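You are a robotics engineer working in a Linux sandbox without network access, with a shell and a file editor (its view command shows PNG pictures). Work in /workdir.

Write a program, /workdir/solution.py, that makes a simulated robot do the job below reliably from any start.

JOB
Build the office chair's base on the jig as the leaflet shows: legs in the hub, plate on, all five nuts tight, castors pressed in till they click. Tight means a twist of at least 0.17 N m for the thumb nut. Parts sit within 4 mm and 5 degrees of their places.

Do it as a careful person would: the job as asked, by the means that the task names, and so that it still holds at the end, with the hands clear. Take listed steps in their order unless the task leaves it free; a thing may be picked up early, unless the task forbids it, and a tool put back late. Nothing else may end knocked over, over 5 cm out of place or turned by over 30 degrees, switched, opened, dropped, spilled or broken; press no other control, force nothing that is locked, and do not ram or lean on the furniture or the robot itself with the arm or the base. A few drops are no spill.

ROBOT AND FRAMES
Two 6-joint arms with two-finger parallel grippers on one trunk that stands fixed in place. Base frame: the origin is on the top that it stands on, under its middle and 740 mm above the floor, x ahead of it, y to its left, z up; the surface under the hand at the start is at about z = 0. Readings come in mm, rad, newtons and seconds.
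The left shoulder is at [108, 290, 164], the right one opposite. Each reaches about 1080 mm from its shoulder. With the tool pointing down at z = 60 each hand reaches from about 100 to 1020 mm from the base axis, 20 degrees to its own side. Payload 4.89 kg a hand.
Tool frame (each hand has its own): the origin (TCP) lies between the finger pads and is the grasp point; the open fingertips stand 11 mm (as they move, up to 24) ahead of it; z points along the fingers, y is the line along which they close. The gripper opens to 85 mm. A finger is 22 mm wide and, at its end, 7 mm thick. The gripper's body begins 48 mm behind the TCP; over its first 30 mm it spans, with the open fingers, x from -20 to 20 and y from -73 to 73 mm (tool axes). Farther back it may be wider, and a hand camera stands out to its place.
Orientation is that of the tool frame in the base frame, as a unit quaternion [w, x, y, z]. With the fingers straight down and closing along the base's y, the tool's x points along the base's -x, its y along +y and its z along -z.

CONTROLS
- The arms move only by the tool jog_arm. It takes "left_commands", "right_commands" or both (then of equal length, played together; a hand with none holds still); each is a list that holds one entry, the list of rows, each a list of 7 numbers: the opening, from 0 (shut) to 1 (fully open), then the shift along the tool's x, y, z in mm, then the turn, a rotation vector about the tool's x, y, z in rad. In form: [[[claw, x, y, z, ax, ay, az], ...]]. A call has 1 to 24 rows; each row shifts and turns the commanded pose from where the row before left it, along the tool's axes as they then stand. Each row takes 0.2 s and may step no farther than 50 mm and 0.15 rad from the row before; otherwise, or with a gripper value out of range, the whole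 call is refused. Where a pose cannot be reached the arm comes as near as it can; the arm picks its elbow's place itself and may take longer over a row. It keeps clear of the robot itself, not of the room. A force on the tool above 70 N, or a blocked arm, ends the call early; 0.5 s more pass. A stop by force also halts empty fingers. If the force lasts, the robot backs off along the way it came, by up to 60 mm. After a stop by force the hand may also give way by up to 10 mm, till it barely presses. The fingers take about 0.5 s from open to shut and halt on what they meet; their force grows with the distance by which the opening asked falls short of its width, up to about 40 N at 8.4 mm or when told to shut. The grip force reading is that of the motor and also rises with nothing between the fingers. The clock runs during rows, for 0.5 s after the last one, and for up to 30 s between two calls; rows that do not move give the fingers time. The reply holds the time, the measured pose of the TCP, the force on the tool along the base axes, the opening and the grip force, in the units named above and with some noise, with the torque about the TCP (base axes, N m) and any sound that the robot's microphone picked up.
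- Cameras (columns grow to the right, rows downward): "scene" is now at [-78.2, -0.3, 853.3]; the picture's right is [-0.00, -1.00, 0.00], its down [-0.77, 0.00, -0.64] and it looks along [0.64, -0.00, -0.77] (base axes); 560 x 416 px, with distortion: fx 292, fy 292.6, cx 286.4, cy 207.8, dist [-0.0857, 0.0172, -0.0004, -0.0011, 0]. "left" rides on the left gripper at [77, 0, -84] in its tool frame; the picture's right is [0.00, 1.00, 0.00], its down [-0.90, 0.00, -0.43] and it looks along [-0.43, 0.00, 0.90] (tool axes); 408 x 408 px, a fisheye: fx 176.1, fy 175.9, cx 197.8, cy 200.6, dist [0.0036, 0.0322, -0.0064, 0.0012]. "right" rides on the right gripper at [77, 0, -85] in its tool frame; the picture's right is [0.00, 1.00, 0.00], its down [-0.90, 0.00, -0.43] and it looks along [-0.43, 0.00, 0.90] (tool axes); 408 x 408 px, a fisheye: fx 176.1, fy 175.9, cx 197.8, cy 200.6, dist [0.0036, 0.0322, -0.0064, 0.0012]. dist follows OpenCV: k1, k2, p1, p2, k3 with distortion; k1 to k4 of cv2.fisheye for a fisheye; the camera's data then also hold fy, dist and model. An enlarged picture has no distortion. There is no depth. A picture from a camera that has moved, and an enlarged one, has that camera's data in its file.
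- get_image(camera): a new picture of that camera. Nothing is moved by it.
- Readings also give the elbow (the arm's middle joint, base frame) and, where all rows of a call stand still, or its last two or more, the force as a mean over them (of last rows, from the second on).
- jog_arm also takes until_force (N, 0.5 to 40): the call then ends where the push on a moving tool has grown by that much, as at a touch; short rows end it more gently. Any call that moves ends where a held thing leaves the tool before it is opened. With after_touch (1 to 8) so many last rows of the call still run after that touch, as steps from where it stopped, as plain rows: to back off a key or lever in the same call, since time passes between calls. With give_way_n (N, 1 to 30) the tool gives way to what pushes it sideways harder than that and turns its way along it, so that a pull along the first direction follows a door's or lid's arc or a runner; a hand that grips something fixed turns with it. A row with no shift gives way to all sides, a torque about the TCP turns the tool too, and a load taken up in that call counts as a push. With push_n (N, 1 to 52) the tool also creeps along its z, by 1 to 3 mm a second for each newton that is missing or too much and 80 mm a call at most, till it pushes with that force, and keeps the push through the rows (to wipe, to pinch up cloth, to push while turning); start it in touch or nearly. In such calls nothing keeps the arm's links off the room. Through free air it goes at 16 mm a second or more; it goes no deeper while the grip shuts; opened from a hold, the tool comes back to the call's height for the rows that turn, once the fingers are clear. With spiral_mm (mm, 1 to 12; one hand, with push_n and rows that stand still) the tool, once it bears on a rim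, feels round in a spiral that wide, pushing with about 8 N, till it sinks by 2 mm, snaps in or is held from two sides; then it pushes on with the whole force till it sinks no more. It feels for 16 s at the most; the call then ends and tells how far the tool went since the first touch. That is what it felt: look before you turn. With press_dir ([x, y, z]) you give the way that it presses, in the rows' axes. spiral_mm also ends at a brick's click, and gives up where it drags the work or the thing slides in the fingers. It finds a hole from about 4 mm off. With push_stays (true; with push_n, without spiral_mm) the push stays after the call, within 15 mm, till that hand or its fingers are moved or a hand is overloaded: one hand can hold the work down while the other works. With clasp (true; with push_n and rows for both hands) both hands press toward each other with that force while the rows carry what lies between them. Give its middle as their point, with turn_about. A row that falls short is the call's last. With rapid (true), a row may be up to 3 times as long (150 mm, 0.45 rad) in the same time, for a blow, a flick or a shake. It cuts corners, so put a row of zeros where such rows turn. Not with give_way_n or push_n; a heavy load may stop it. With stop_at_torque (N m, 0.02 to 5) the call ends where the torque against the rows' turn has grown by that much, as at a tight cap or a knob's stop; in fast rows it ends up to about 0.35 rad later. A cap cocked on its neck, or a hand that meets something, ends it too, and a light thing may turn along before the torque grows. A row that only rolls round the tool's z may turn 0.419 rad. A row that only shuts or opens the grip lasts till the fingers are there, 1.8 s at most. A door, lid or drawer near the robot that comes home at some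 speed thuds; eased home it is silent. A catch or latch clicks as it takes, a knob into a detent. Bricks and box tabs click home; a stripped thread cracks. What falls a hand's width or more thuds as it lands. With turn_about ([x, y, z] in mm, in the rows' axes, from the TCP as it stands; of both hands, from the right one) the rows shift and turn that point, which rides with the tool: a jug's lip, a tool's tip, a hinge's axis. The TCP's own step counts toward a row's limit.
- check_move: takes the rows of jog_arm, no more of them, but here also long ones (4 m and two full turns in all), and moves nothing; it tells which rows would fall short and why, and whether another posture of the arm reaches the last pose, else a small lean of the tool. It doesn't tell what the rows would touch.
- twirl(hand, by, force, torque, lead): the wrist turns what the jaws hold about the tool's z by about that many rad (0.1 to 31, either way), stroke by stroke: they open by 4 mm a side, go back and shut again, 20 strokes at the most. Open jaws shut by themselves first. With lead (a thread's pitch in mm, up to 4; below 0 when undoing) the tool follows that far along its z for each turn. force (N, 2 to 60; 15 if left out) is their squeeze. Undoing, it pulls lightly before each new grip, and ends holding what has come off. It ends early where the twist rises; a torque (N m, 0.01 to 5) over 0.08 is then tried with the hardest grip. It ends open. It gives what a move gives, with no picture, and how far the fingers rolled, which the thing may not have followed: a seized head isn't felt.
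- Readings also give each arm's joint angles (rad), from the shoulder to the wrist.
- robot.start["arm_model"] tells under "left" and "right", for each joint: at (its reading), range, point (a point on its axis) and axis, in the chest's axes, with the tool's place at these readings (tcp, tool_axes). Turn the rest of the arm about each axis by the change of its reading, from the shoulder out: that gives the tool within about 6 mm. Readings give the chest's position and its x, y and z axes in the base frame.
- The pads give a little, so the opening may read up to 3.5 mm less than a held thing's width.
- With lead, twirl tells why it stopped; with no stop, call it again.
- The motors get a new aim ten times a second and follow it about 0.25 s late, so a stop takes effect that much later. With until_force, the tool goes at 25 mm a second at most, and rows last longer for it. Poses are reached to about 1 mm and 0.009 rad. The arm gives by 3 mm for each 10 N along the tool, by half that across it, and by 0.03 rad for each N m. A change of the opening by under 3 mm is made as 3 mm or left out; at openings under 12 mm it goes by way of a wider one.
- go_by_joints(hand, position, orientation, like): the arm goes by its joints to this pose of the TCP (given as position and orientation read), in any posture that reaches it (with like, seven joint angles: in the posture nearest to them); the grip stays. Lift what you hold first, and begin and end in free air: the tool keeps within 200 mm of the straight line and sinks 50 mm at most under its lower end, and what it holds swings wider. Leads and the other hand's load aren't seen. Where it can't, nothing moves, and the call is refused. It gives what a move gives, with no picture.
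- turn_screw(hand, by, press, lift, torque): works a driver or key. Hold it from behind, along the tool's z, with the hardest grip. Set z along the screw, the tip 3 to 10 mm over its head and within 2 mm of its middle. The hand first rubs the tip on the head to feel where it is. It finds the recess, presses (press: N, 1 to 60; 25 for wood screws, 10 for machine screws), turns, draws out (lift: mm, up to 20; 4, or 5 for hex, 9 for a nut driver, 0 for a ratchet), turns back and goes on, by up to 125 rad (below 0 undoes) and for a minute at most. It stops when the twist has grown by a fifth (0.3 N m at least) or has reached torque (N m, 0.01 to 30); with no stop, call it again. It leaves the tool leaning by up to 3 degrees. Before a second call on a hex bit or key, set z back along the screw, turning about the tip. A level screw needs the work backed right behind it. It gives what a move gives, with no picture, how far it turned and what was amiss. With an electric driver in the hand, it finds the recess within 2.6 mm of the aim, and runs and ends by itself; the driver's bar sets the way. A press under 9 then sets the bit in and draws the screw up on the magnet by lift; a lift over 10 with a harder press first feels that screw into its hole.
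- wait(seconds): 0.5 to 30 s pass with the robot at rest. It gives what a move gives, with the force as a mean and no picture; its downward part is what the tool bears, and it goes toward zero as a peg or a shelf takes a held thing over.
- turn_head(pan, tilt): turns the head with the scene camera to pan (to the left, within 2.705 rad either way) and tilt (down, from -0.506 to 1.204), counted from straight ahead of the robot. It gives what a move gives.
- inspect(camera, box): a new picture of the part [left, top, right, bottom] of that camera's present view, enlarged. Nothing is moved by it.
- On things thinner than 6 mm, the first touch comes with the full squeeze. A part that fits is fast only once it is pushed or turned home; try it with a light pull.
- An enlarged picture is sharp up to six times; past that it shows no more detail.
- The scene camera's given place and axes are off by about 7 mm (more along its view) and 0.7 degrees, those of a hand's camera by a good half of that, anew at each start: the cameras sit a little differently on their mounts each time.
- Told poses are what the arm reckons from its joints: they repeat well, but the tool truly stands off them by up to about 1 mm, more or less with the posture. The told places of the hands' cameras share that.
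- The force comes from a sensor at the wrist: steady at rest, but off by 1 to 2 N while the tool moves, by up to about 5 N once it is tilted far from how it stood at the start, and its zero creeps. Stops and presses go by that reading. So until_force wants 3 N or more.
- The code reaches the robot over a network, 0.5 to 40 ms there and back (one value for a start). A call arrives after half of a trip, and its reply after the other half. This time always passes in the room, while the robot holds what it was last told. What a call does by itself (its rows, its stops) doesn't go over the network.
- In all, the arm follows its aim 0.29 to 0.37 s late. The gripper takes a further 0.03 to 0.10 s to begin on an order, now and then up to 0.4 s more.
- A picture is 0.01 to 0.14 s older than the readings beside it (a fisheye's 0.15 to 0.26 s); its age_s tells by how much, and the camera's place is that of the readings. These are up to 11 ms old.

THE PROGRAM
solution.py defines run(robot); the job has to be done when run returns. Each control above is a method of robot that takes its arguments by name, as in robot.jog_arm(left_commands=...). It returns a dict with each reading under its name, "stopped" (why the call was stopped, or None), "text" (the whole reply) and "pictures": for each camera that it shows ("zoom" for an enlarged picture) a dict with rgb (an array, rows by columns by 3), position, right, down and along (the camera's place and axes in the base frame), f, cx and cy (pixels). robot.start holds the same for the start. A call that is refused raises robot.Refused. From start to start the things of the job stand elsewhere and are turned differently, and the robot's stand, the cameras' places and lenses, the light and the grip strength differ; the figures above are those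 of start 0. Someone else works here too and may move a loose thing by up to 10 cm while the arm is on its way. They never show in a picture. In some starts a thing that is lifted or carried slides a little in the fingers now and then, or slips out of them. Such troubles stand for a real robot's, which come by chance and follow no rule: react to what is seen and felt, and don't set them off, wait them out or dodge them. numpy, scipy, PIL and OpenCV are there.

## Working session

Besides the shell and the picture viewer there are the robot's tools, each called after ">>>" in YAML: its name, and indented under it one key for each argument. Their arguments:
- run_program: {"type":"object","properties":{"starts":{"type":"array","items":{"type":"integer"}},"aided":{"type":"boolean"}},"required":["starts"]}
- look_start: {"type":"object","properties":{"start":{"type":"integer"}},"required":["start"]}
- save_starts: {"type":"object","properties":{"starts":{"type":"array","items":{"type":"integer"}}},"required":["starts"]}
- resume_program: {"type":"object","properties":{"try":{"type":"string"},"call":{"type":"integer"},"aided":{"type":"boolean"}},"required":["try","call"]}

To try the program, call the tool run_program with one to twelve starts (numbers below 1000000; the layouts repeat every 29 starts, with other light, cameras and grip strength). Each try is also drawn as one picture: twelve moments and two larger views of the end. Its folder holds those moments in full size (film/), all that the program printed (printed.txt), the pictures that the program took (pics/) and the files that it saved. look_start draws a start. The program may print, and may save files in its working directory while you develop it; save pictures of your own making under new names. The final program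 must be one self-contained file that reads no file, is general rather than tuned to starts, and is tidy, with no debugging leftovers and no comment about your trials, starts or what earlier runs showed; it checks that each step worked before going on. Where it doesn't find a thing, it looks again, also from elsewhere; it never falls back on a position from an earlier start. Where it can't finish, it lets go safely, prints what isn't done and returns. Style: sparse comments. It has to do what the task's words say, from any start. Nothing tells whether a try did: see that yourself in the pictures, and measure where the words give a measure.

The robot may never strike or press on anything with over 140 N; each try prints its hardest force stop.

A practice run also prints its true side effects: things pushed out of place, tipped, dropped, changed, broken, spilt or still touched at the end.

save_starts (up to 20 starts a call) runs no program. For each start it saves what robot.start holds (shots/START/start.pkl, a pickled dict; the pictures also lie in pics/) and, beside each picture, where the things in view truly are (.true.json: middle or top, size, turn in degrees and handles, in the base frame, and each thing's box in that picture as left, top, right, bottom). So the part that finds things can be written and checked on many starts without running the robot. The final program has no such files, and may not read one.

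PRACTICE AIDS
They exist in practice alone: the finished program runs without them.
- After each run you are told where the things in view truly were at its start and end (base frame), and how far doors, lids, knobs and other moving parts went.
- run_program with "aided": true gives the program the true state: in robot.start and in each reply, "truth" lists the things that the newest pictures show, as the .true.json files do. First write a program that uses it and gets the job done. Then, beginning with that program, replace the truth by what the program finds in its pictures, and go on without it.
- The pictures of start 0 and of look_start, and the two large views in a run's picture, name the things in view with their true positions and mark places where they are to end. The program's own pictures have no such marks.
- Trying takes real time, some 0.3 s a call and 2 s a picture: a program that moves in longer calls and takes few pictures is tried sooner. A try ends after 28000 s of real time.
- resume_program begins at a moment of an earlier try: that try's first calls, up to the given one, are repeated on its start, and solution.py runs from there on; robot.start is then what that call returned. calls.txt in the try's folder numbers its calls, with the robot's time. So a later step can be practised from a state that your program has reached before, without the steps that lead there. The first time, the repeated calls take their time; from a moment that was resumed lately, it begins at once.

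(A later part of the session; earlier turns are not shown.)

>>> run_program:
  starts: [116,117,118,119,120,121,122,123,124,125,126,127]
  aided: true

```text
start 116: the program ran to its end; ended at 2119 s after 620 calls; force stops 0; side effects: none; picture: runs/051_start116/film.png
truly, at the start (base frame, mm): base leg middle [790.0, -306.0, 17.0], turned 90.0 degrees; base leg middle [710.0, -306.0, 17.0], turned 90.0 degrees; base leg middle [630.0, -306.0, 17.0], turned 90.0 degrees; base leg middle [550.0, -306.0, 17.0], turned 90.0 degrees; base leg middle [470.0, -306.0, 17.0], turned 90.0 degrees; clamp plate middle [833.0, 612.0, 9.0], turned 4.0 degrees; twin-wheel castor middle [876.0, 476.0, 24.0], turned -68.0 degrees; thumb nut middle [632.0, 356.0, 11.0], turned -167.0 degrees; twin-wheel castor middle [308.0, 387.0, 24.0], turned -107.0 degrees; thumb nut middle [466.0, 577.0, 11.0], turned -141.0 degrees; twin-wheel castor middle [802.0, 313.0, 24.0], turned 127.0 degrees; thumb nut middle [502.0, 526.0, 11.0], turned -102.0 degrees; twin-wheel castor middle [681.0, 544.0, 24.0], turned -8.0 degrees; thumb nut middle [691.0, 346.0, 11.0], turned 41.0 degrees; twin-wheel castor middle [557.0, 368.0, 24.0], turned -153.0 degrees; thumb nut middle [446.0, 341.0, 11.0], turned -142.0 degrees
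truly, at the end (base frame, mm): base leg middle [539.0, 186.0, 51.0], turned 144.0 degrees; base leg middle [540.0, 4.0, 51.0], turned -144.0 degrees; base leg middle [820.0, 95.0, 51.0], turned 0.0 degrees; base leg middle [714.0, 241.0, 51.0], turned 71.0 degrees; base leg middle [713.0, -51.0, 51.0], turned -72.0 degrees; clamp plate middle [664.0, 95.0, 70.0], turned 18.0 degrees; twin-wheel castor middle [752.0, 353.0, 102.0], turned 71.0 degrees; thumb nut middle [647.0, 149.0, 75.0], turned -174.0 degrees; twin-wheel castor middle [443.0, 254.0, 102.0], turned 145.0 degrees; thumb nut middle [608.0, 95.0, 75.0], turned 45.0 degrees; twin-wheel castor middle [749.0, -164.0, 102.0], turned -72.0 degrees; thumb nut middle [711.0, 129.0, 75.0], turned 91.0 degrees; twin-wheel castor middle [938.0, 95.0, 102.0], turned 0.0 degrees; thumb nut middle [647.0, 41.0, 75.0], turned -7.0 degrees; twin-wheel castor middle [472.0, -69.0, 102.0], turned -54.0 degrees; thumb nut middle [711.0, 62.0, 75.0], turned -95.0 degrees
castor 4: the castor has clicked in early
The base is built.

start 117: the program ran to its end; ended at 2118 s after 675 calls; force stops 0; side effects: none; picture: runs/051_start117/film.png
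truly, at the start (base frame, mm): base leg middle [740.0, -456.0, 17.0], turned 90.0 degrees; base leg middle [660.0, -456.0, 17.0], turned 90.0 degrees; base leg middle [580.0, -456.0, 17.0], turned 90.0 degrees; base leg middle [500.0, -456.0, 17.0], turned 90.0 degrees; base leg middle [420.0, -456.0, 17.0], turned 90.0 degrees; clamp plate middle [784.0, 434.0, 9.0], turned 79.0 degrees; twin-wheel castor middle [807.0, 288.0, 24.0], turned -36.0 degrees; thumb nut middle [577.0, 382.0, 11.0], turned 62.0 degrees; twin-wheel castor middle [590.0, 219.0, 24.0], turned -27.0 degrees; thumb nut middle [376.0, 455.0, 11.0], turned 68.0 degrees; twin-wheel castor middle [790.0, 124.0, 24.0], turned 171.0 degrees; thumb nut middle [557.0, 243.0, 11.0], turned 21.0 degrees; twin-wheel castor middle [413.0, 159.0, 24.0], turned -135.0 degrees; thumb nut middle [515.0, 224.0, 11.0], turned 42.0 degrees; twin-wheel castor middle [466.0, 342.0, 24.0], turned -129.0 degrees; thumb nut middle [612.0, 473.0, 11.0], turned -64.0 degrees
truly, at the end (base frame, mm): base leg middle [489.0, -147.0, 51.0], turned -144.0 degrees; base leg middle [663.0, -202.0, 51.0], turned -72.0 degrees; base leg middle [769.0, -55.0, 51.0], turned 0.0 degrees; base leg middle [490.0, 35.0, 51.0], turned 144.0 degrees; base leg middle [662.0, 92.0, 51.0], turned 72.0 degrees; clamp plate middle [614.0, -55.0, 71.0], turned 90.0 degrees; twin-wheel castor middle [394.0, 104.0, 102.0], turned 144.0 degrees; thumb nut middle [558.0, -55.0, 76.0], turned 97.0 degrees; twin-wheel castor middle [699.0, -314.0, 102.0], turned -72.0 degrees; thumb nut middle [661.0, -89.0, 76.0], turned -132.0 degrees; twin-wheel castor middle [887.0, -56.0, 102.0], turned 0.0 degrees; thumb nut middle [597.0, -109.0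, 76.0], turned -50.0 degrees; twin-wheel castor middle [394.0, -216.0, 102.0], turned -144.0 degrees; thumb nut middle [661.0, -22.0, 76.0], turned 174.0 degrees; twin-wheel castor middle [698.0, 204.0, 102.0], turned 72.0 degrees; thumb nut middle [597.0, -1.0, 76.0], turned 164.0 degrees
castor 5: the castor is no longer where it was
The base is built.

start 118: the program ran to its end; ended at 1999 s after 597 calls; force stops 0; side effects: none; picture: runs/051_start118/film.png
truly, at the start (base frame, mm): base leg middle [740.0, -356.0, 17.0], turned 90.0 degrees; base leg middle [660.0, -356.0, 17.0], turned 90.0 degrees; base leg middle [580.0, -356.0, 17.0], turned 90.0 degrees; base leg middle [500.0, -356.0, 17.0], turned 90.0 degrees; base leg middle [420.0, -356.0, 17.0], turned 90.0 degrees; clamp plate middle [752.0, 520.0, 9.0], turned -90.0 degrees; twin-wheel castor middle [829.0, 226.0, 24.0], turned 91.0 degrees; thumb nut middle [358.0, 335.0, 11.0], turned 17.0 degrees; twin-wheel castor middle [455.0, 252.0, 24.0], turned -99.0 degrees; thumb nut middle [604.0, 460.0, 11.0], turned -121.0 degrees; twin-wheel castor middle [589.0, 282.0, 24.0], turned -135.0 degrees; thumb nut middle [591.0, 538.0, 11.0], turned 74.0 degrees; twin-wheel castor middle [591.0, 634.0, 24.0], turned 2.0 degrees; thumb nut middle [365.0, 260.0, 11.0], turned -81.0 degrees; twin-wheel castor middle [461.0, 495.0, 24.0], turned -125.0 degrees; thumb nut middle [417.0, 313.0, 11.0], turned -89.0 degrees
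truly, at the end (base frame, mm): base leg middle [489.0, -46.0, 51.0], turned -144.0 degrees; base leg middle [662.0, 192.0, 51.0], turned 72.0 degrees; base leg middle [664.0, -101.0, 51.0], turned -71.0 degrees; base leg middle [769.0, 44.0, 51.0], turned 0.0 degrees; base leg middle [491.0, 136.0, 51.0], turned 144.0 degrees; clamp plate middle [616.0, 45.0, 71.0], turned -126.0 degrees; twin-wheel castor middle [394.0, -115.0, 102.0], turned -144.0 degrees; thumb nut middle [661.0, 79.0, 76.0], turned -36.0 degrees; twin-wheel castor middle [395.0, 205.0, 102.0], turned 144.0 degrees; thumb nut middle [597.0, 99.0, 76.0], turned 22.0 degrees; twin-wheel castor middle [701.0, -213.0, 102.0], turned -72.0 degrees; thumb nut middle [661.0, 11.0, 76.0], turned -114.0 degrees; twin-wheel castor middle [887.0, 44.0, 102.0], turned 0.0 degrees; thumb nut middle [597.0, -9.0, 76.0], turned -110.0 degrees; twin-wheel castor middle [698.0, 304.0, 102.0], turned 72.0 degrees; thumb nut middle [558.0, 45.0, 76.0], turned -78.0 degrees
The base is built.

start 119: the program ran to its end; ended at 763 s after 268 calls; force stops 0; side effects: none; picture: runs/051_start119/film.png
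truly, at the start (base frame, mm): base leg middle [790.0, -356.0, 17.0], turned 90.0 degrees; base leg middle [710.0, -356.0, 17.0], turned 90.0 degrees; base leg middle [630.0, -356.0, 17.0], turned 90.0 degrees; base leg middle [550.0, -356.0, 17.0], turned 90.0 degrees; base leg middle [470.0, -356.0, 17.0], turned 90.0 degrees; clamp plate middle [795.0, 551.0, 9.0], turned 67.0 degrees; twin-wheel castor middle [558.0, 283.0, 24.0], turned 108.0 degrees; thumb nut middle [353.0, 467.0, 11.0], turned -148.0 degrees; twin-wheel castor middle [472.0, 461.0, 24.0], turned 115.0 degrees; thumb nut middle [361.0, 327.0, 11.0], turned -77.0 degrees; twin-wheel castor middle [676.0, 319.0, 24.0], turned 0.0 degrees; thumb nut middle [600.0, 631.0, 11.0], turned -106.0 degrees; twin-wheel castor middle [591.0, 520.0, 24.0], turned -86.0 degrees; thumb nut middle [930.0, 224.0, 11.0], turned -148.0 degrees; twin-wheel castor middle [558.0, 420.0, 24.0], turned -133.0 degrees; thumb nut middle [440.0, 572.0, 11.0], turned -11.0 degrees
truly, at the end (base frame, mm): base leg middle [539.0, 136.0, 51.0], turned 144.0 degrees; base leg middle [713.0, -102.0, 51.0], turned -72.0 degrees; base leg middle [540.0, -46.0, 51.0], turned -144.0 degrees; base leg middle [712.0, 191.0, 51.0], turned 72.0 degrees; base leg middle [819.0, 45.0, 51.0], turned 0.0 degrees; clamp plate middle [665.0, 45.0, 71.0], turned -54.0 degrees; twin-wheel castor middle [558.0, 283.0, 24.0], turned 108.0 degrees; thumb nut middle [353.0, 467.0, 11.0], turned -148.0 degrees; twin-wheel castor middle [472.0, 461.0, 24.0], turned 115.0 degrees; thumb nut middle [711.0, 78.0, 76.0], turned -10.0 degrees; twin-wheel castor middle [676.0, 319.0, 24.0], turned 0.0 degrees; thumb nut middle [600.0, 631.0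, 11.0], turned -106.0 degrees; twin-wheel castor middle [591.0, 520.0, 24.0], turned -86.0 degrees; thumb nut middle [930.0, 224.0, 11.0], turned -148.0 degrees; twin-wheel castor middle [558.0, 420.0, 24.0], turned -133.0 degrees; thumb nut middle [440.0, 572.0, 11.0], turned -11.0 degrees
leg 5: the right hand has lost its load
thumb nut 2: the left arm has no clear way
thumb nut 2: the left arm has no clear way
thumb nut 2: the left arm has no clear way
thumb nut 2: the left arm has no clear way
thumb nut 3: the left arm has no clear way
thumb nut 3: the left arm has no clear way
thumb nut 3: the left arm has no clear way
thumb nut 3: the left arm has no clear way
thumb nut 4: the left arm has no clear way
thumb nut 4: the left arm has no clear way
thumb nut 4: the left arm has no clear way
thumb nut 4: the left arm has no clear way
thumb nut 5: the left arm has no clear way
thumb nut 5: the left arm has no clear way
thumb nut 5: the left arm has no clear way
thumb nut 5: the left arm has no clear way
thumb nut 2: the left arm has no clear way
thumb nut 2: the left arm has no clear way
thumb nut 2: the left arm has no clear way
thumb nut 2: the left arm has no clear way
thumb nut 3: the left arm has no clear way
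thumb nut 3: the left arm has no clear way
thumb nut 3: the left arm has no clear way
thumb nut 3: the left arm has no clear way
thumb nut 4: the left arm has no clear way
thumb nut 4: the left arm has no clear way
thumb nut 4: the left arm has no clear way
thumb nut 4: the left arm has no clear way
thumb nut 5: the left arm has no clear way
thumb nut 5: the left arm has no clear way
thumb nut 5: the left arm has no clear way
thumb nut 5: the left arm has no clear way
thumb nut 2: the left arm has no clear way
thumb nut 2: the left arm has no clear way
thumb nut 2: the left arm has no clear way
thumb nut 2: the left arm has no clear way
thumb nut 3: the left arm has no clear way
thumb nut 3: the left arm has no clear way
thumb nut 3: the left arm has no clear way
thumb nut 3: the left arm has no clear way
thumb nut 4: the left arm has no clear way
thumb nut 4: the left arm has no clear way
thumb nut 4: the left arm has no clear way
thumb nut 4: the left arm has no clear way
thumb nut 5: the left arm has no clear way
thumb nut 5: the left arm has no clear way
thumb nut 5: the left arm has no clear way
thumb nut 5: the left arm has no clear way
Not done: thumb nut 2, thumb nut 3, thumb nut 4, thumb nut 5, castor 1, castor 2, castor 3, castor 4, castor 5

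start 120: the program ran to its end; ended at 1823 s after 801 calls; force stops 0; side effects: cb leg0 on the floor; picture: runs/051_start120/film.png
truly, at the start (base frame, mm): base leg middle [840.0, -406.0, 17.0], turned 90.0 degrees; base leg middle [760.0, -406.0, 17.0], turned 90.0 degrees; base leg middle [680.0, -406.0, 17.0], turned 90.0 degrees; base leg middle [600.0, -406.0, 17.0], turned 90.0 degrees; base leg middle [520.0, -406.0, 17.0], turned 90.0 degrees; clamp plate middle [898.0, 506.0, 9.0], turned 75.0 degrees; twin-wheel castor middle [924.0, 172.0, 24.0], turned 83.0 degrees; thumb nut middle [677.0, 390.0, 11.0], turned 164.0 degrees; twin-wheel castor middle [742.0, 469.0, 24.0], turned 103.0 degrees; thumb nut middle [569.0, 274.0, 11.0], turned 95.0 degrees; twin-wheel castor middle [815.0, 290.0, 24.0], turned 48.0 degrees; thumb nut middle [512.0, 185.0, 11.0], turned -160.0 degrees; twin-wheel castor middle [350.0, 299.0, 24.0], turned -127.0 degrees; thumb nut middle [961.0, 274.0, 11.0], turned -106.0 degrees; twin-wheel castor middle [463.0, 457.0, 24.0], turned 4.0 degrees; thumb nut middle [616.0, 209.0, 11.0], turned -125.0 degrees
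truly, at the end (base frame, mm): base leg middle [590.0, 85.0, 51.0], turned 144.0 degrees; base leg middle [590.0, -96.0, 51.0], turned -144.0 degrees; base leg middle [870.0, -6.0, 51.0], turned 0.0 degrees; base leg middle [763.0, 141.0, 51.0], turned 72.0 degrees; clamp plate middle [898.0, 506.0, 9.0], turned 75.0 degrees; twin-wheel castor middle [924.0, 172.0, 24.0], turned 83.0 degrees; thumb nut middle [677.0, 390.0, 11.0], turned 164.0 degrees; twin-wheel castor middle [742.0, 469.0, 24.0], turned 103.0 degrees; thumb nut middle [569.0, 274.0, 11.0], turned 95.0 degrees; twin-wheel castor middle [815.0, 290.0, 24.0], turned 48.0 degrees; thumb nut middle [512.0, 185.0, 11.0], turned -160.0 degrees; twin-wheel castor middle [350.0, 299.0, 24.0], turned -127.0 degrees; twin-wheel castor middle [463.0, 457.0, 24.0], turned 4.0 degrees; thumb nut middle [616.0, 209.0, 11.0], turned -125.0 degrees; leaflet middle [359.0, -4.0, 133.0], turned 93.0 degrees
leg 5: the right arm was stopped: stopped in row 10 (right hand): the held thing left the tool; the commanded pose is now the measured one
leg 5: a leg is missing
leg 5: a leg is missing
leg 5: a leg is missing
leg 5: a leg is missing
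leg 5: a leg is missing
leg 5: a leg is missing
leg 5: a leg is missing
leg 5: a leg is missing
leg 5: a leg is missing
leg 5: a leg is missing
leg 5: a leg is missing
Not done: leg 5, clamp plate, thumb nut 1, thumb nut 2, thumb nut 3, thumb nut 4, thumb nut 5, castor 1, castor 2, castor 3, castor 4, castor 5

start 121: the program ran to its end; ended at 2010 s after 637 calls; force stops 0; side effects: none; picture: runs/051_start121/film.png
truly, at the start (base frame, mm): base leg middle [790.0, -456.0, 17.0], turned 90.0 degrees; base leg middle [710.0, -456.0, 17.0], turned 90.0 degrees; base leg middle [630.0, -456.0, 17.0], turned 90.0 degrees; base leg middle [550.0, -456.0, 17.0], turned 90.0 degrees; base leg middle [470.0, -456.0, 17.0], turned 90.0 degrees; clamp plate middle [840.0, 441.0, 9.0], turned 81.0 degrees; twin-wheel castor middle [885.0, 120.0, 24.0], turned 106.0 degrees; thumb nut middle [878.0, 227.0, 11.0], turned 12.0 degrees; twin-wheel castor middle [668.0, 227.0, 24.0], turned 96.0 degrees; thumb nut middle [478.0, 373.0, 11.0], turned -9.0 degrees; twin-wheel castor middle [333.0, 333.0, 24.0], turned 157.0 degrees; thumb nut middle [434.0, 129.0, 11.0], turned -89.0 degrees; twin-wheel castor middle [385.0, 212.0, 24.0], turned 129.0 degrees; thumb nut middle [519.0, 222.0, 11.0], turned 151.0 degrees; twin-wheel castor middle [682.0, 527.0, 24.0], turned -90.0 degrees; thumb nut middle [545.0, 347.0, 11.0], turned -129.0 degrees
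truly, at the end (base frame, mm): base leg middle [712.0, -202.0, 51.0], turned -73.0 degrees; base leg middle [820.0, -56.0, 51.0], turned 0.0 degrees; base leg middle [541.0, -146.0, 51.0], turned -144.0 degrees; base leg middle [541.0, 36.0, 51.0], turned 144.0 degrees; base leg middle [713.0, 91.0, 51.0], turned 72.0 degrees; clamp plate middle [664.0, -55.0, 71.0], turned 18.0 degrees; twin-wheel castor middle [446.0, -216.0, 102.0], turned -144.0 degrees; thumb nut middle [647.0, -1.0, 76.0], turned -174.0 degrees; twin-wheel castor middle [750.0, 203.0, 102.0], turned 72.0 degrees; thumb nut middle [711.0, -22.0, 76.0], turned 84.0 degrees; twin-wheel castor middle [445.0, 105.0, 102.0], turned 144.0 degrees; thumb nut middle [711.0, -89.0, 76.0], turned 50.0 degrees; twin-wheel castor middle [747.0, -315.0, 102.0], turned -72.0 degrees; thumb nut middle [608.0, -55.0, 76.0], turned -141.0 degrees; twin-wheel castor middle [938.0, -57.0, 102.0], turned -3.0 degrees; thumb nut middle [647.0, -109.0, 76.0], turned 171.0 degrees
castor 1: the left arm was stopped: stopped in row 4 (left hand): the held thing left the tool; the commanded pose is now the measured one
The base is built.

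start 122: the program ran to its end; ended at 2173 s after 647 calls; force stops 0; side effects: none; picture: runs/051_start122/film.png
truly, at the start (base frame, mm): base leg middle [890.0, -406.0, 17.0], turned 90.0 degrees; base leg middle [810.0, -406.0, 17.0], turned 90.0 degrees; base leg middle [730.0, -406.0, 17.0], turned 90.0 degrees; base leg middle [650.0, -406.0, 17.0], turned 90.0 degrees; base leg middle [570.0, -406.0, 17.0], turned 90.0 degrees; clamp plate middle [929.0, 547.0, 9.0], turned 165.0 degrees; twin-wheel castor middle [999.0, 286.0, 24.0], turned -80.0 degrees; thumb nut middle [762.0, 535.0, 11.0], turned -161.0 degrees; twin-wheel castor middle [888.0, 246.0, 24.0], turned 56.0 degrees; thumb nut middle [711.0, 502.0, 11.0], turned 157.0 degrees; twin-wheel castor middle [570.0, 213.0, 24.0], turned 167.0 degrees; thumb nut middle [428.0, 279.0, 11.0], turned 47.0 degrees; twin-wheel castor middle [685.0, 423.0, 24.0], turned 11.0 degrees; thumb nut middle [559.0, 391.0, 11.0], turned 119.0 degrees; twin-wheel castor middle [456.0, 396.0, 24.0], turned 136.0 degrees; thumb nut middle [716.0, 259.0, 11.0], turned 147.0 degrees
truly, at the end (base frame, mm): base leg middle [920.0, -6.0, 51.0], turned 0.0 degrees; base leg middle [641.0, -96.0, 51.0], turned -144.0 degrees; base leg middle [813.0, -153.0, 51.0], turned -72.0 degrees; base leg middle [640.0, 86.0, 51.0], turned 144.0 degrees; base leg middle [812.0, 142.0, 51.0], turned 72.0 degrees; clamp plate middle [765.0, -5.0, 71.0], turned 162.0 degrees; twin-wheel castor middle [849.0, 254.0, 102.0], turned 72.0 degrees; thumb nut middle [747.0, 49.0, 76.0], turned 69.0 degrees; twin-wheel castor middle [545.0, 156.0, 102.0], turned 144.0 degrees; thumb nut middle [708.0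, -5.0, 76.0], turned -38.0 degrees; twin-wheel castor middle [849.0, -265.0, 102.0], turned -72.0 degrees; thumb nut middle [747.0, -59.0, 76.0], turned -111.0 degrees; twin-wheel castor middle [546.0, -166.0, 102.0], turned -144.0 degrees; thumb nut middle [811.0, -39.0, 76.0], turned 68.0 degrees; twin-wheel castor middle [1038.0, -7.0, 102.0], turned -2.0 degrees; thumb nut middle [811.0, 28.0, 76.0], turned -161.0 degrees
The base is built.

start 123: the program ran to its end; ended at 2346 s after 725 calls; force stops 0; side effects: none; picture: runs/051_start123/film.png
truly, at the start (base frame, mm): base leg middle [890.0, -406.0, 17.0], turned 90.0 degrees; base leg middle [810.0, -406.0, 17.0], turned 90.0 degrees; base leg middle [730.0, -406.0, 17.0], turned 90.0 degrees; base leg middle [650.0, -406.0, 17.0], turned 90.0 degrees; base leg middle [570.0, -406.0, 17.0], turned 90.0 degrees; clamp plate middle [950.0, 518.0, 9.0], turned 160.0 degrees; twin-wheel castor middle [933.0, 181.0, 24.0], turned 60.0 degrees; thumb nut middle [616.0, 438.0, 11.0], turned 172.0 degrees; twin-wheel castor middle [953.0, 283.0, 24.0], turned -155.0 degrees; thumb nut middle [438.0, 293.0, 11.0], turned -120.0 degrees; twin-wheel castor middle [641.0, 209.0, 24.0], turned -164.0 degrees; thumb nut middle [979.0, 379.0, 11.0], turned 106.0 degrees; twin-wheel castor middle [710.0, 463.0, 24.0], turned -148.0 degrees; thumb nut middle [494.0, 471.0, 11.0], turned 153.0 degrees; twin-wheel castor middle [724.0, 583.0, 24.0], turned 126.0 degrees; thumb nut middle [715.0, 258.0, 11.0], turned 135.0 degrees
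truly, at the end (base frame, mm): base leg middle [641.0, 86.0, 51.0], turned 144.0 degrees; base leg middle [920.0, -5.0, 51.0], turned 0.0 degrees; base leg middle [641.0, -96.0, 51.0], turned -144.0 degrees; base leg middle [813.0, -151.0, 51.0], turned -72.0 degrees; base leg middle [813.0, 141.0, 51.0], turned 72.0 degrees; clamp plate middle [765.0, -5.0, 71.0], turned 162.0 degrees; twin-wheel castor middle [545.0, 156.0, 102.0], turned 144.0 degrees; thumb nut middle [708.0, -5.0, 76.0], turned -88.0 degrees; twin-wheel castor middle [545.0, -166.0, 102.0], turned -144.0 degrees; thumb nut middle [747.0, 49.0, 76.0], turned 24.0 degrees; twin-wheel castor middle [1038.0, -6.0, 102.0], turned -2.0 degrees; thumb nut middle [747.0, -59.0, 76.0], turned -68.0 degrees; twin-wheel castor middle [850.0, 253.0, 102.0], turned 72.0 degrees; thumb nut middle [811.0, -39.0, 76.0], turned 21.0 degrees; twin-wheel castor middle [850.0, -263.0, 102.0], turned -72.0 degrees; thumb nut middle [811.0, 29.0, 76.0], turned 4.0 degrees
castor 1: the castor does not show clearly in the fingers
castor 3: the castor has rolled between the fingers
The base is built.

start 124: the program ran to its end; ended at 2032 s after 622 calls; force stops 0; side effects: none; picture: runs/051_start124/film.png
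truly, at the start (base frame, mm): base leg middle [790.0, -456.0, 17.0], turned 90.0 degrees; base leg middle [710.0, -456.0, 17.0], turned 90.0 degrees; base leg middle [630.0, -456.0, 17.0], turned 90.0 degrees; base leg middle [550.0, -456.0, 17.0], turned 90.0 degrees; base leg middle [470.0, -456.0, 17.0], turned 90.0 degrees; clamp plate middle [831.0, 428.0, 9.0], turned -127.0 degrees; twin-wheel castor middle [885.0, 95.0, 24.0], turned 51.0 degrees; thumb nut middle [688.0, 226.0, 11.0], turned -108.0 degrees; twin-wheel castor middle [902.0, 237.0, 24.0], turned -154.0 degrees; thumb nut middle [420.0, 381.0, 11.0], turned 127.0 degrees; twin-wheel castor middle [528.0, 400.0, 24.0], turned -177.0 degrees; thumb nut middle [433.0, 74.0, 11.0], turned -136.0 degrees; twin-wheel castor middle [580.0, 527.0, 24.0], turned 8.0 degrees; thumb nut middle [554.0, 150.0, 11.0], turned 103.0 degrees; twin-wheel castor middle [469.0, 150.0, 24.0], turned -99.0 degrees; thumb nut middle [604.0, 440.0, 11.0], turned 80.0 degrees
truly, at the end (base frame, mm): base leg middle [713.0, -203.0, 51.0], turned -72.0 degrees; base leg middle [540.0, -145.0, 51.0], turned -144.0 degrees; base leg middle [541.0, 35.0, 51.0], turned 144.0 degrees; base leg middle [713.0, 91.0, 51.0], turned 72.0 degrees; base leg middle [819.0, -56.0, 51.0], turned 0.0 degrees; clamp plate middle [664.0, -55.0, 71.0], turned -126.0 degrees; twin-wheel castor middle [444.0, -214.0, 102.0], turned -144.0 degrees; thumb nut middle [647.0, -1.0, 76.0], turned -167.0 degrees; twin-wheel castor middle [937.0, -57.0, 102.0], turned -3.0 degrees; thumb nut middle [711.0, -89.0, 76.0], turned -41.0 degrees; twin-wheel castor middle [749.0, -315.0, 102.0], turned -72.0 degrees; thumb nut middle [647.0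, -109.0, 76.0], turned -69.0 degrees; twin-wheel castor middle [750.0, 204.0, 102.0], turned 73.0 degrees; thumb nut middle [711.0, -21.0, 76.0], turned -127.0 degrees; twin-wheel castor middle [445.0, 105.0, 102.0], turned 145.0 degrees; thumb nut middle [608.0, -55.0, 76.0], turned -132.0 degrees
The base is built.

start 125: the program ran to its end; ended at 2267 s after 730 calls; force stops 0; side effects: none; picture: runs/051_start125/film.png
truly, at the start (base frame, mm): base leg middle [840.0, -356.0, 17.0], turned 90.0 degrees; base leg middle [760.0, -356.0, 17.0], turned 90.0 degrees; base leg middle [680.0, -356.0, 17.0], turned 90.0 degrees; base leg middle [600.0, -356.0, 17.0], turned 90.0 degrees; base leg middle [520.0, -356.0, 17.0], turned 90.0 degrees; clamp plate middle [805.0, 553.0, 9.0], turned -43.0 degrees; twin-wheel castor middle [776.0, 327.0, 24.0], turned 118.0 degrees; thumb nut middle [477.0, 268.0, 11.0], turned -68.0 degrees; twin-wheel castor middle [533.0, 436.0, 24.0], turned 54.0 degrees; thumb nut middle [631.0, 498.0, 11.0], turned 28.0 degrees; twin-wheel castor middle [850.0, 317.0, 24.0], turned 123.0 degrees; thumb nut middle [649.0, 566.0, 11.0], turned 26.0 degrees; twin-wheel castor middle [409.0, 523.0, 24.0], turned -141.0 degrees; thumb nut middle [437.0, 335.0, 11.0], turned -139.0 degrees; twin-wheel castor middle [628.0, 285.0, 24.0], turned 52.0 degrees; thumb nut middle [717.0, 327.0, 11.0], turned -147.0 degrees
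truly, at the end (base frame, mm): base leg middle [590.0, -46.0, 51.0], turned -144.0 degrees; base leg middle [763.0, -101.0, 51.0], turned -72.0 degrees; base leg middle [869.0, 44.0, 51.0], turned 0.0 degrees; base leg middle [590.0, 135.0, 51.0], turned 144.0 degrees; base leg middle [764.0, 192.0, 51.0], turned 72.0 degrees; clamp plate middle [715.0, 45.0, 71.0], turned -54.0 degrees; twin-wheel castor middle [801.0, 304.0, 102.0], turned 72.0 degrees; thumb nut middle [658.0, 45.0, 76.0], turned -171.0 degrees; twin-wheel castor middle [495.0, -115.0, 102.0], turned -144.0 degrees; thumb nut middle [761.0, 11.0, 76.0], turned 10.0 degrees; twin-wheel castor middle [494.0, 203.0, 102.0], turned 144.0 degrees; thumb nut middle [697.0, -9.0, 76.0], turned -64.0 degrees; twin-wheel castor middle [799.0, -214.0, 102.0], turned -72.0 degrees; thumb nut middle [697.0, 99.0, 76.0], turned 120.0 degrees; twin-wheel castor middle [987.0, 43.0, 102.0], turned -4.0 degrees; thumb nut middle [761.0, 79.0, 76.0], turned -86.0 degrees
leg 1: the left arm was stopped: stopped in row 10 (left hand): the held thing left the tool; the commanded pose is now the measured one
leg 1: the fingers met something by the castor
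thumb nut 2: the thumb nut is no longer where it was
The base is built.

start 126: the program ran to its end; ended at 2194 s after 694 calls; force stops 0; side effects: none; picture: runs/051_start126/film.png
truly, at the start (base frame, mm): base leg middle [790.0, -356.0, 17.0], turned 90.0 degrees; base leg middle [710.0, -356.0, 17.0], turned 90.0 degrees; base leg middle [630.0, -356.0, 17.0], turned 90.0 degrees; base leg middle [550.0, -356.0, 17.0], turned 90.0 degrees; base leg middle [470.0, -356.0, 17.0], turned 90.0 degrees; clamp plate middle [826.0, 599.0, 9.0], turned 143.0 degrees; twin-wheel castor middle [863.0, 446.0, 24.0], turned -90.0 degrees; thumb nut middle [463.0, 518.0, 11.0], turned -89.0 degrees; twin-wheel castor middle [565.0, 220.0, 27.0], turned -91.0 degrees; thumb nut middle [560.0, 594.0, 11.0], turned 162.0 degrees; twin-wheel castor middle [789.0, 224.0, 27.0], turned -157.0 degrees; thumb nut middle [580.0, 498.0, 11.0], turned 171.0 degrees; twin-wheel castor middle [565.0, 433.0, 24.0], turned -78.0 degrees; thumb nut middle [467.0, 449.0, 11.0], turned 103.0 degrees; twin-wheel castor middle [472.0, 311.0, 24.0], turned -147.0 degrees; thumb nut middle [774.0, 454.0, 11.0], turned -70.0 degrees
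truly, at the end (base frame, mm): base leg middle [713.0, -101.0, 51.0], turned -72.0 degrees; base leg middle [713.0, 192.0, 51.0], turned 72.0 degrees; base leg middle [819.0, 44.0, 51.0], turned 0.0 degrees; base leg middle [540.0, 136.0, 51.0], turned 144.0 degrees; base leg middle [541.0, -46.0, 51.0], turned -144.0 degrees; clamp plate middle [664.0, 46.0, 71.0], turned 90.0 degrees; twin-wheel castor middle [445.0, 206.0, 102.0], turned 144.0 degrees; thumb nut middle [608.0, 45.0, 75.0], turned -119.0 degrees; twin-wheel castor middle [937.0, 44.0, 102.0], turned 0.0 degrees; thumb nut middle [711.0, 79.0, 76.0], turned -144.0 degrees; twin-wheel castor middle [750.0, -213.0, 102.0], turned -72.0 degrees; thumb nut middle [711.0, 12.0, 76.0], turned 8.0 degrees; twin-wheel castor middle [446.0, -116.0, 102.0], turned -144.0 degrees; thumb nut middle [647.0, 99.0, 75.0], turned 96.0 degrees; twin-wheel castor middle [749.0, 304.0, 102.0], turned 72.0 degrees; thumb nut middle [647.0, -9.0, 75.0], turned 69.0 degrees
leg 1: the left hand has lost its load
thumb nut 5: the thumb nut is no longer where it was
The base is built.

start 127: the program ran to its end; ended at 1960 s after 620 calls; force stops 0; side effects: none; picture: runs/051_start127/film.png
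truly, at the start (base frame, mm): base leg middle [790.0, -356.0, 17.0], turned 90.0 degrees; base leg middle [710.0, -356.0, 17.0], turned 90.0 degrees; base leg middle [630.0, -356.0, 17.0], turned 90.0 degrees; base leg middle [550.0, -356.0, 17.0], turned 90.0 degrees; base leg middle [470.0, -356.0, 17.0], turned 90.0 degrees; clamp plate middle [817.0, 573.0, 9.0], turned -168.0 degrees; twin-wheel castor middle [583.0, 315.0, 24.0], turned 30.0 degrees; thumb nut middle [380.0, 547.0, 11.0], turned -165.0 degrees; twin-wheel castor middle [658.0, 468.0, 24.0], turned -171.0 degrees; thumb nut middle [536.0, 467.0, 11.0], turned -109.0 degrees; twin-wheel castor middle [886.0, 317.0, 24.0], turned 83.0 degrees; thumb nut middle [521.0, 547.0, 11.0], turned 151.0 degrees; twin-wheel castor middle [475.0, 254.0, 24.0], turned -158.0 degrees; thumb nut middle [676.0, 319.0, 11.0], turned -122.0 degrees; twin-wheel castor middle [475.0, 361.0, 41.0], turned 132.0 degrees; thumb nut middle [648.0, 554.0, 11.0], turned -52.0 degrees
truly, at the end (base frame, mm): base leg middle [712.0, 191.0, 51.0], turned 72.0 degrees; base leg middle [541.0, -46.0, 51.0], turned -143.0 degrees; base leg middle [714.0, -101.0, 51.0], turned -71.0 degrees; base leg middle [541.0, 136.0, 51.0], turned 144.0 degrees; base leg middle [820.0, 45.0, 51.0], turned 0.0 degrees; clamp plate middle [665.0, 45.0, 71.0], turned 90.0 degrees; twin-wheel castor middle [446.0, -117.0, 102.0], turned -144.0 degrees; thumb nut middle [647.0, 99.0, 76.0], turned 58.0 degrees; twin-wheel castor middle [749.0, 304.0, 102.0], turned 72.0 degrees; thumb nut middle [711.0, 79.0, 76.0], turned 123.0 degrees; twin-wheel castor middle [445.0, 206.0, 102.0], turned 144.0 degrees; thumb nut middle [647.0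, -9.0, 76.0], turned -11.0 degrees; twin-wheel castor middle [751.0, -213.0, 102.0], turned -72.0 degrees; thumb nut middle [711.0, 11.0, 76.0], turned 62.0 degrees; twin-wheel castor middle [938.0, 44.0, 102.0], turned 0.0 degrees; thumb nut middle [608.0, 45.0, 76.0], turned 147.0 degrees
The base is built.
```

```bash
cd /workdir/runs; grep -n "thumb nut 2" 051_start119/log.txt | head -2; awk '/== thumb nut 1/,/thumb nut 2: /' 051_start119/log.txt | cut -c1-230 | tail -32; echo; echo ==== 120; awk '/== leg 5/,/leg 5: a leg/' 051_start120/log.txt | cut -c1-230 | head -24; echo ==== 116;  awk '/== castor 4/,/castor 4: /' 051_start116/log.txt | cut -c1-260 | tail -32
```

```text
221:== thumb nut 2 call 267 t=757.5 real 1110 missing [0, 0, 0, 0]
222:thumb nut 2: the left arm has no clear way
    fitted nut [243] [ 4.9 -0.7 -2.   3.2  1.6  4.8] 0.55 -9 | est-true [-0.3  0.4  0.3] yaw 178.0 tilt 6
    fitted nut [243] [ 4.5 -0.5 -1.9  1.3  0.5 -4.8] 0.59 -6 | est-true [-0.7  0.6  0.4] yaw 178.0 tilt 6
    fitted nut [243] [-5.  -0.1  4.4 -0.9 -0.3  0.1] 0.81 -1 | est-true [ 4.8  0.3 -3.2] yaw 178.0 tilt 6
    fitted nut [243] [-3.6 -0.3  3.4  0.2 -1.6  1.7] 0.69 2 | est-true [ 6.2  0.2 -4.2] yaw 178.0 tilt 6
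    fitted nut [243] [-4.  -0.1  3.7 -1.1  1.8 -4.4] 0.64 -6 | est-true [ 5.8  0.3 -3.9] yaw 178.0 tilt 6
    fitted nut [243] [-6.8 -0.   3.7 -4.6 -0.1 -1.6] 0.44 -26 | est-true [13.   0.1 -9.4] yaw 178.0 tilt 6
    fitted nut [243] [-4.9 -0.1  2.1 -5.1 -3.3 -1.4] 0.44 -13 | est-true [ 14.9  -0.  -10.9] yaw 178.0 tilt 6
    fitted nut [243] [-4.5 -0.3  1.5 -6.1  1.3 -2.7] 0.44 -12 | est-true [ 15.3  -0.2 -11.5] yaw 178.0 tilt 6
    fitted nut [245] [ 0.   0.1 -0.3  0.2 -0.5  0.8] 0.78 16 | est-true [ 2.4 -0.  -2.5] yaw 178.0 tilt 3
    fitted nut [245] [-0.   0.1 -0.2  0.7 -1.7  9. ] 0.74 11 | est-true [ 2.4 -0.  -2.4] yaw 178.0 tilt 3
    fitted nut [245] [ 0.1  0.3 -0.4  0.   1.8 -8.3] 0.78 12 | est-true [ 2.6  0.2 -2.6] yaw 178.0 tilt 3
    hover plate [245] [ 0.7 -0.6  0.   0.  -0.  -0.1] 0.83 20 | est-true [ 0.2 -0.1 -0.5] yaw -54.0 tilt 0
    weigh #247 p=[705.1, 78.8, 114.1] F=[-0.2, 0.3, 0.4]
    #248 t=592.2 jog_arm {'until_force': 3} p=[706.0, 78.9, 106.2] F=[3.3, 0.1, 0.4] w=24.4 g=40.5 ['stopped in row 9 (left hand): TOUCH']
    #249 t=594.2 jog_arm {'push_n': 6} p=[706.2, 80.5, 105.9] F=[2.9, -2.3, 5.7] w=24.4 g=40.8 []
    weigh #251 p=[706.2, 80.5, 106.0] F=[6.0, -3.6, -6.0]
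    glance nut [255] [-0.5  0.5  0.8  1.4  1.2 -4.7] 0.83 18 | est-true [ 1.2  0.4 -1.5] yaw 154.0 tilt 0
  tighten #255 
    glance nut [260] [-0.1  0.3  0.  -0.8  0.4 -2. ] 0.67 6 | est-true [-0.2  1.6 -1.5] yaw 154.0 tilt 0
    #262 t=678.7 twirl {'hand': 'right', 'by': 31.0, 'lead': 1.0, 'torque': 0.26} p=[711.1, 78.3, 98.3] F=[0.0, 0.4, 0.1] w=35.1 g=0.0 ['fingers rolled: 18.326', 'strokes: 7']
    #263 t=752.3 twirl {'hand': 'right', 'by': 30.682845396000772, 'lead': 1.0, 'torque': 0.26} p=[711.1, 78.3, 97.4] F=[0.6, 0.4, 0.0] w=35.1 g=0.0 ['fingers rolled: 15.725', 'strokes: 8', 'stopped: the twist at the wrist rose to
    tighten nut [267] [-0.1 -0.3 -4.4  0.1 -0.1  6.7] 0.85 13 | est-true [-0.4  1.2 -0.9] yaw -10.0 tilt 0
    tighten nut [267] [-0.  -0.3 -4.7  0.1 -0.1 -6.1] 0.90 15 | est-true [-0.2  1.3 -1.2] yaw -10.0 tilt 0
    tighten nut [267] [ 0.1 -0.  -3.5 -0.  -0.1 -0.2] 0.50 -1 | est-true [-0.1  1.5  0. ] yaw -10.0 tilt 0
    tighten nut [267] [ 0.  -0.3 -2.4  0.2 -0.1  8.3] 0.93 20 | est-true [-0.2  1.3 -1.4] yaw -10.0 tilt 0
    tighten nut [267] [ 0.1 -0.3 -2.4  0.2 -0.2 -6.1] 0.90 19 | est-true [-0.2  1.3 -1.4] yaw -10.0 tilt 0
    tighten nut [267] [ 0.1 -0.4 -1.5  0.2  0.1 -4.8] 0.49 -1 | est-true [-0.1  1.2 -0.5] yaw -10.0 tilt 0
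    tighten nut [267] [ 0.1 -0.3 -0.1  0.2 -0.1  8.4] 0.93 22 | est-true [-0.2  1.3 -1.6] yaw -10.0 tilt 0
    tighten nut [267] [ 0.2 -0.3 -0.1  0.1 -0.2 -6.1] 0.90 21 | est-true [-0.1  1.3 -1.6] yaw -10.0 tilt 0
    tighten nut [267] [ 0.1 -0.1 -1.1 -0.   0.  -3.7] 0.55 4 | est-true [-0.1  1.5 -2.6] yaw -10.0 tilt 0
== thumb nut 2 call 267 t=757.5 real 1110 missing [0, 0, 0, 0]
thumb nut 2: the left arm has no clear way

==== 120
== leg 5 call 163 t=365.5 real 680 missing [0, 0, 0, 0]
    study leg [166, 168] [-0.6  0.1 -0.3 -0.4 -0.6  0.3] 0.94 232 | est-true [0.2 0.3 1.4] yaw 90.0 tilt 10
    recognise leg [166, 168] -> [ 840.3 -556.7   53.8] ypr [90.   9.8  0.5] 0.94 232 | est-true [0.2 0.3 1.4] yaw 90.0 tilt 10 56.1s
  take #168 right leg at [ 840.2 -405.7   18.4] cost 0.1 w 47.3 g [112.   0.   1.] ypr [180.   0. 180.] to seat [715.1  -4.8  62. ] ypr [-72.   0.   0.]
    glance leg [170] [-0.3  0.2  0.1 -0.1 -0.   0. ] 0.83 87 | est-true [-0.1  0.5  1.5] yaw 90.0 tilt 10
    grip #172 w=47.2 F=[-0.3, 0.5, 0.2] T=[-0.03, -0.07, -0.03] None
   -> width 47.2
  insert #173 
    #174 t=398.7 jog_arm {} p=[827.8, -390.9, 142.5] F=[0.2, -0.7, 0.2] w=0.0 g=39.4 ['heard: thud', 'stopped in row 10 (right hand): the held thing left the tool']
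leg 5: the right arm was stopped: stopped in row 10 (right hand): the held thing left the tool; the commanded pose is now the measured one
  look_at #174 [ 827.8 -390.9    0. ] 340 0
    #175 t=401.0 jog_arm {} p=[827.8, -313.9, 255.8] F=[0.3, 0.0, -0.4] w=85.2 g=0.0 ['heard: thud, thud, thud, thud']
    check_seats leg [177] [ 0.6  0.   0.4  0.2  1.5 -0.3] 0.27 -46 | est-true [-106.4 -149.6  -11.4] yaw 0.0 tilt 0
    check_seats leg [177] [ 0.5  0.4 -0.8  0.7 -1.5 -0.3] 0.27 -46 | est-true [-106.6 -148.6    7.1] yaw 0.0 tilt 0
    check_seats leg [177] [ 0.5  0.1 -1.7 -0.1 -0.9 -0.3] 0.26 -48 | est-true [173.5 -59.4  -0.7] yaw -144.0 tilt 0
    check_seats leg [177] [-0.1 -0.1 -0.4  0.5  0.8 -0.2] 0.25 -43 | est-true [-107.2 -146.2  -13.1] yaw 0.0 tilt 0
  look_at #177 [ 864.9 -484.8    0. ] 340 0
    check_seats leg [180] [ 1.5 -0.1 -0.2 -0.1 -0.8 -1.2] 0.23 -46 | est-true [-105.9 -145.4   16.3] yaw 0.0 tilt 0
    check_seats leg [180] [ 0.3 -0.8 -0.7 -0.5 -0.1 -0.2] 0.15 -64 | est-true [-106.8 -144.    -7.4] yaw 0.0 tilt 0
    check_seats leg [180] [ 0.3 -1.   0.1 -0.1  0.2  0.4] 0.23 -49 | est-true [173.3 -60.6   0.2] yaw -144.0 tilt 0
    check_seats leg [180] [-0.1 -0.9 -0.5  0.2 -0.   0.3] 0.15 -66 | est-true [-107.1 -144.5  -12.4] yaw 0.0 tilt 0
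  look_at #180 [ 865.  -244.8    0. ] 340 0
    check_seats leg [183] [-0.4 -1.2 -0.2 -0.8 -0.8  0.6] 0.24 -54 | est-true [-104.4 -147.8   -6. ] yaw 0.0 tilt 0
    check_seats leg [183] [ 0.2 -0.4 -1.4 -0.3 -1.8  0.1] 0.24 -53 | est-true [-103.9 -149.6   -8.1] yaw 0.0 tilt 0
==== 116
== castor 4 call 515 t=1867.3 real 1919 missing [0, 0, 0, 0]
    study castor [518, 521] [ 0.6  0.4 -0.2  0.2 -0.1 -0.5] 0.86 160 | est-true [0.7 0.1 0.9] yaw -153.0 tilt 90
    recognise castor [518, 521] -> [584.1 360.1  24.9] ypr [-153.3   -0.    90.2] 0.85 155 | est-true [0.7 0.1 0.9] yaw -153.0 tilt 90 8.6s
  take #521 left castor at [557.7 368.1  24.9] cost 7.1 w 57 g [20.  7. 33.] ypr [ -90.  -60. -180.] to seat [460.1 -52.9  82.7] ypr [-53.9   0.    0. ]
    glance castor [523] [-0.  -0.3  0.4 -0.3 -0.  -0. ] 0.91 92 | est-true [ 0.6 -0.2  1.3] yaw -153.0 tilt 90
    grip #525 w=57.2 F=[-2.0, 0.5, 0.9] T=[-0.05, -0.18, 0.12] None
   -> width 57.2
  swivel #525 
   -> False F [-2.0, 0.5, 0.9] T [-0.05, -0.18, 0.12]
  insert #526 
    fitted castor [530] [ 0.1 -0.2  1.6 -0.5 -0.5 -0.3] 0.74 55 | est-true [1.8 1.6 0.8] yaw -54.0 tilt 0
    hover leg [530] [ 1.7  0.2 -0.   0.   0.   0.1] 0.71 13 | est-true [1.2 1.1 1.8] yaw -144.0 tilt 0
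    #532 t=1910.0 jog_arm {'until_force': 5} p=[477.2, -64.7, 136.5] F=[-0.7, -1.1, 0.3] w=57.2 g=40.0 ['stopped in row 5 (left hand): TOUCH']
    #533 t=1916.1 jog_arm {'push_n': 10, 'spiral_mm': 4} p=[479.4, -64.1, 115.8] F=[-1.3, -0.5, 0.9] w=57.2 g=39.7 ['the left tool went since the first touch: [2.1, 0.6, -20.7]', 'heard: snap', 'stopped in row 6 (left hand): it sank and bears again, or is held
    fitted castor [534] [-0.2 -0.4 -0.4  0.1 -0.2  0.1] 0.77 62 | est-true [1.7 1.3 0.9] yaw -54.0 tilt 0
   -> depth [ 0.8  1.6  1.2 -0.2 -0.2  0.2]
castor 4: the castor has clicked in early
```

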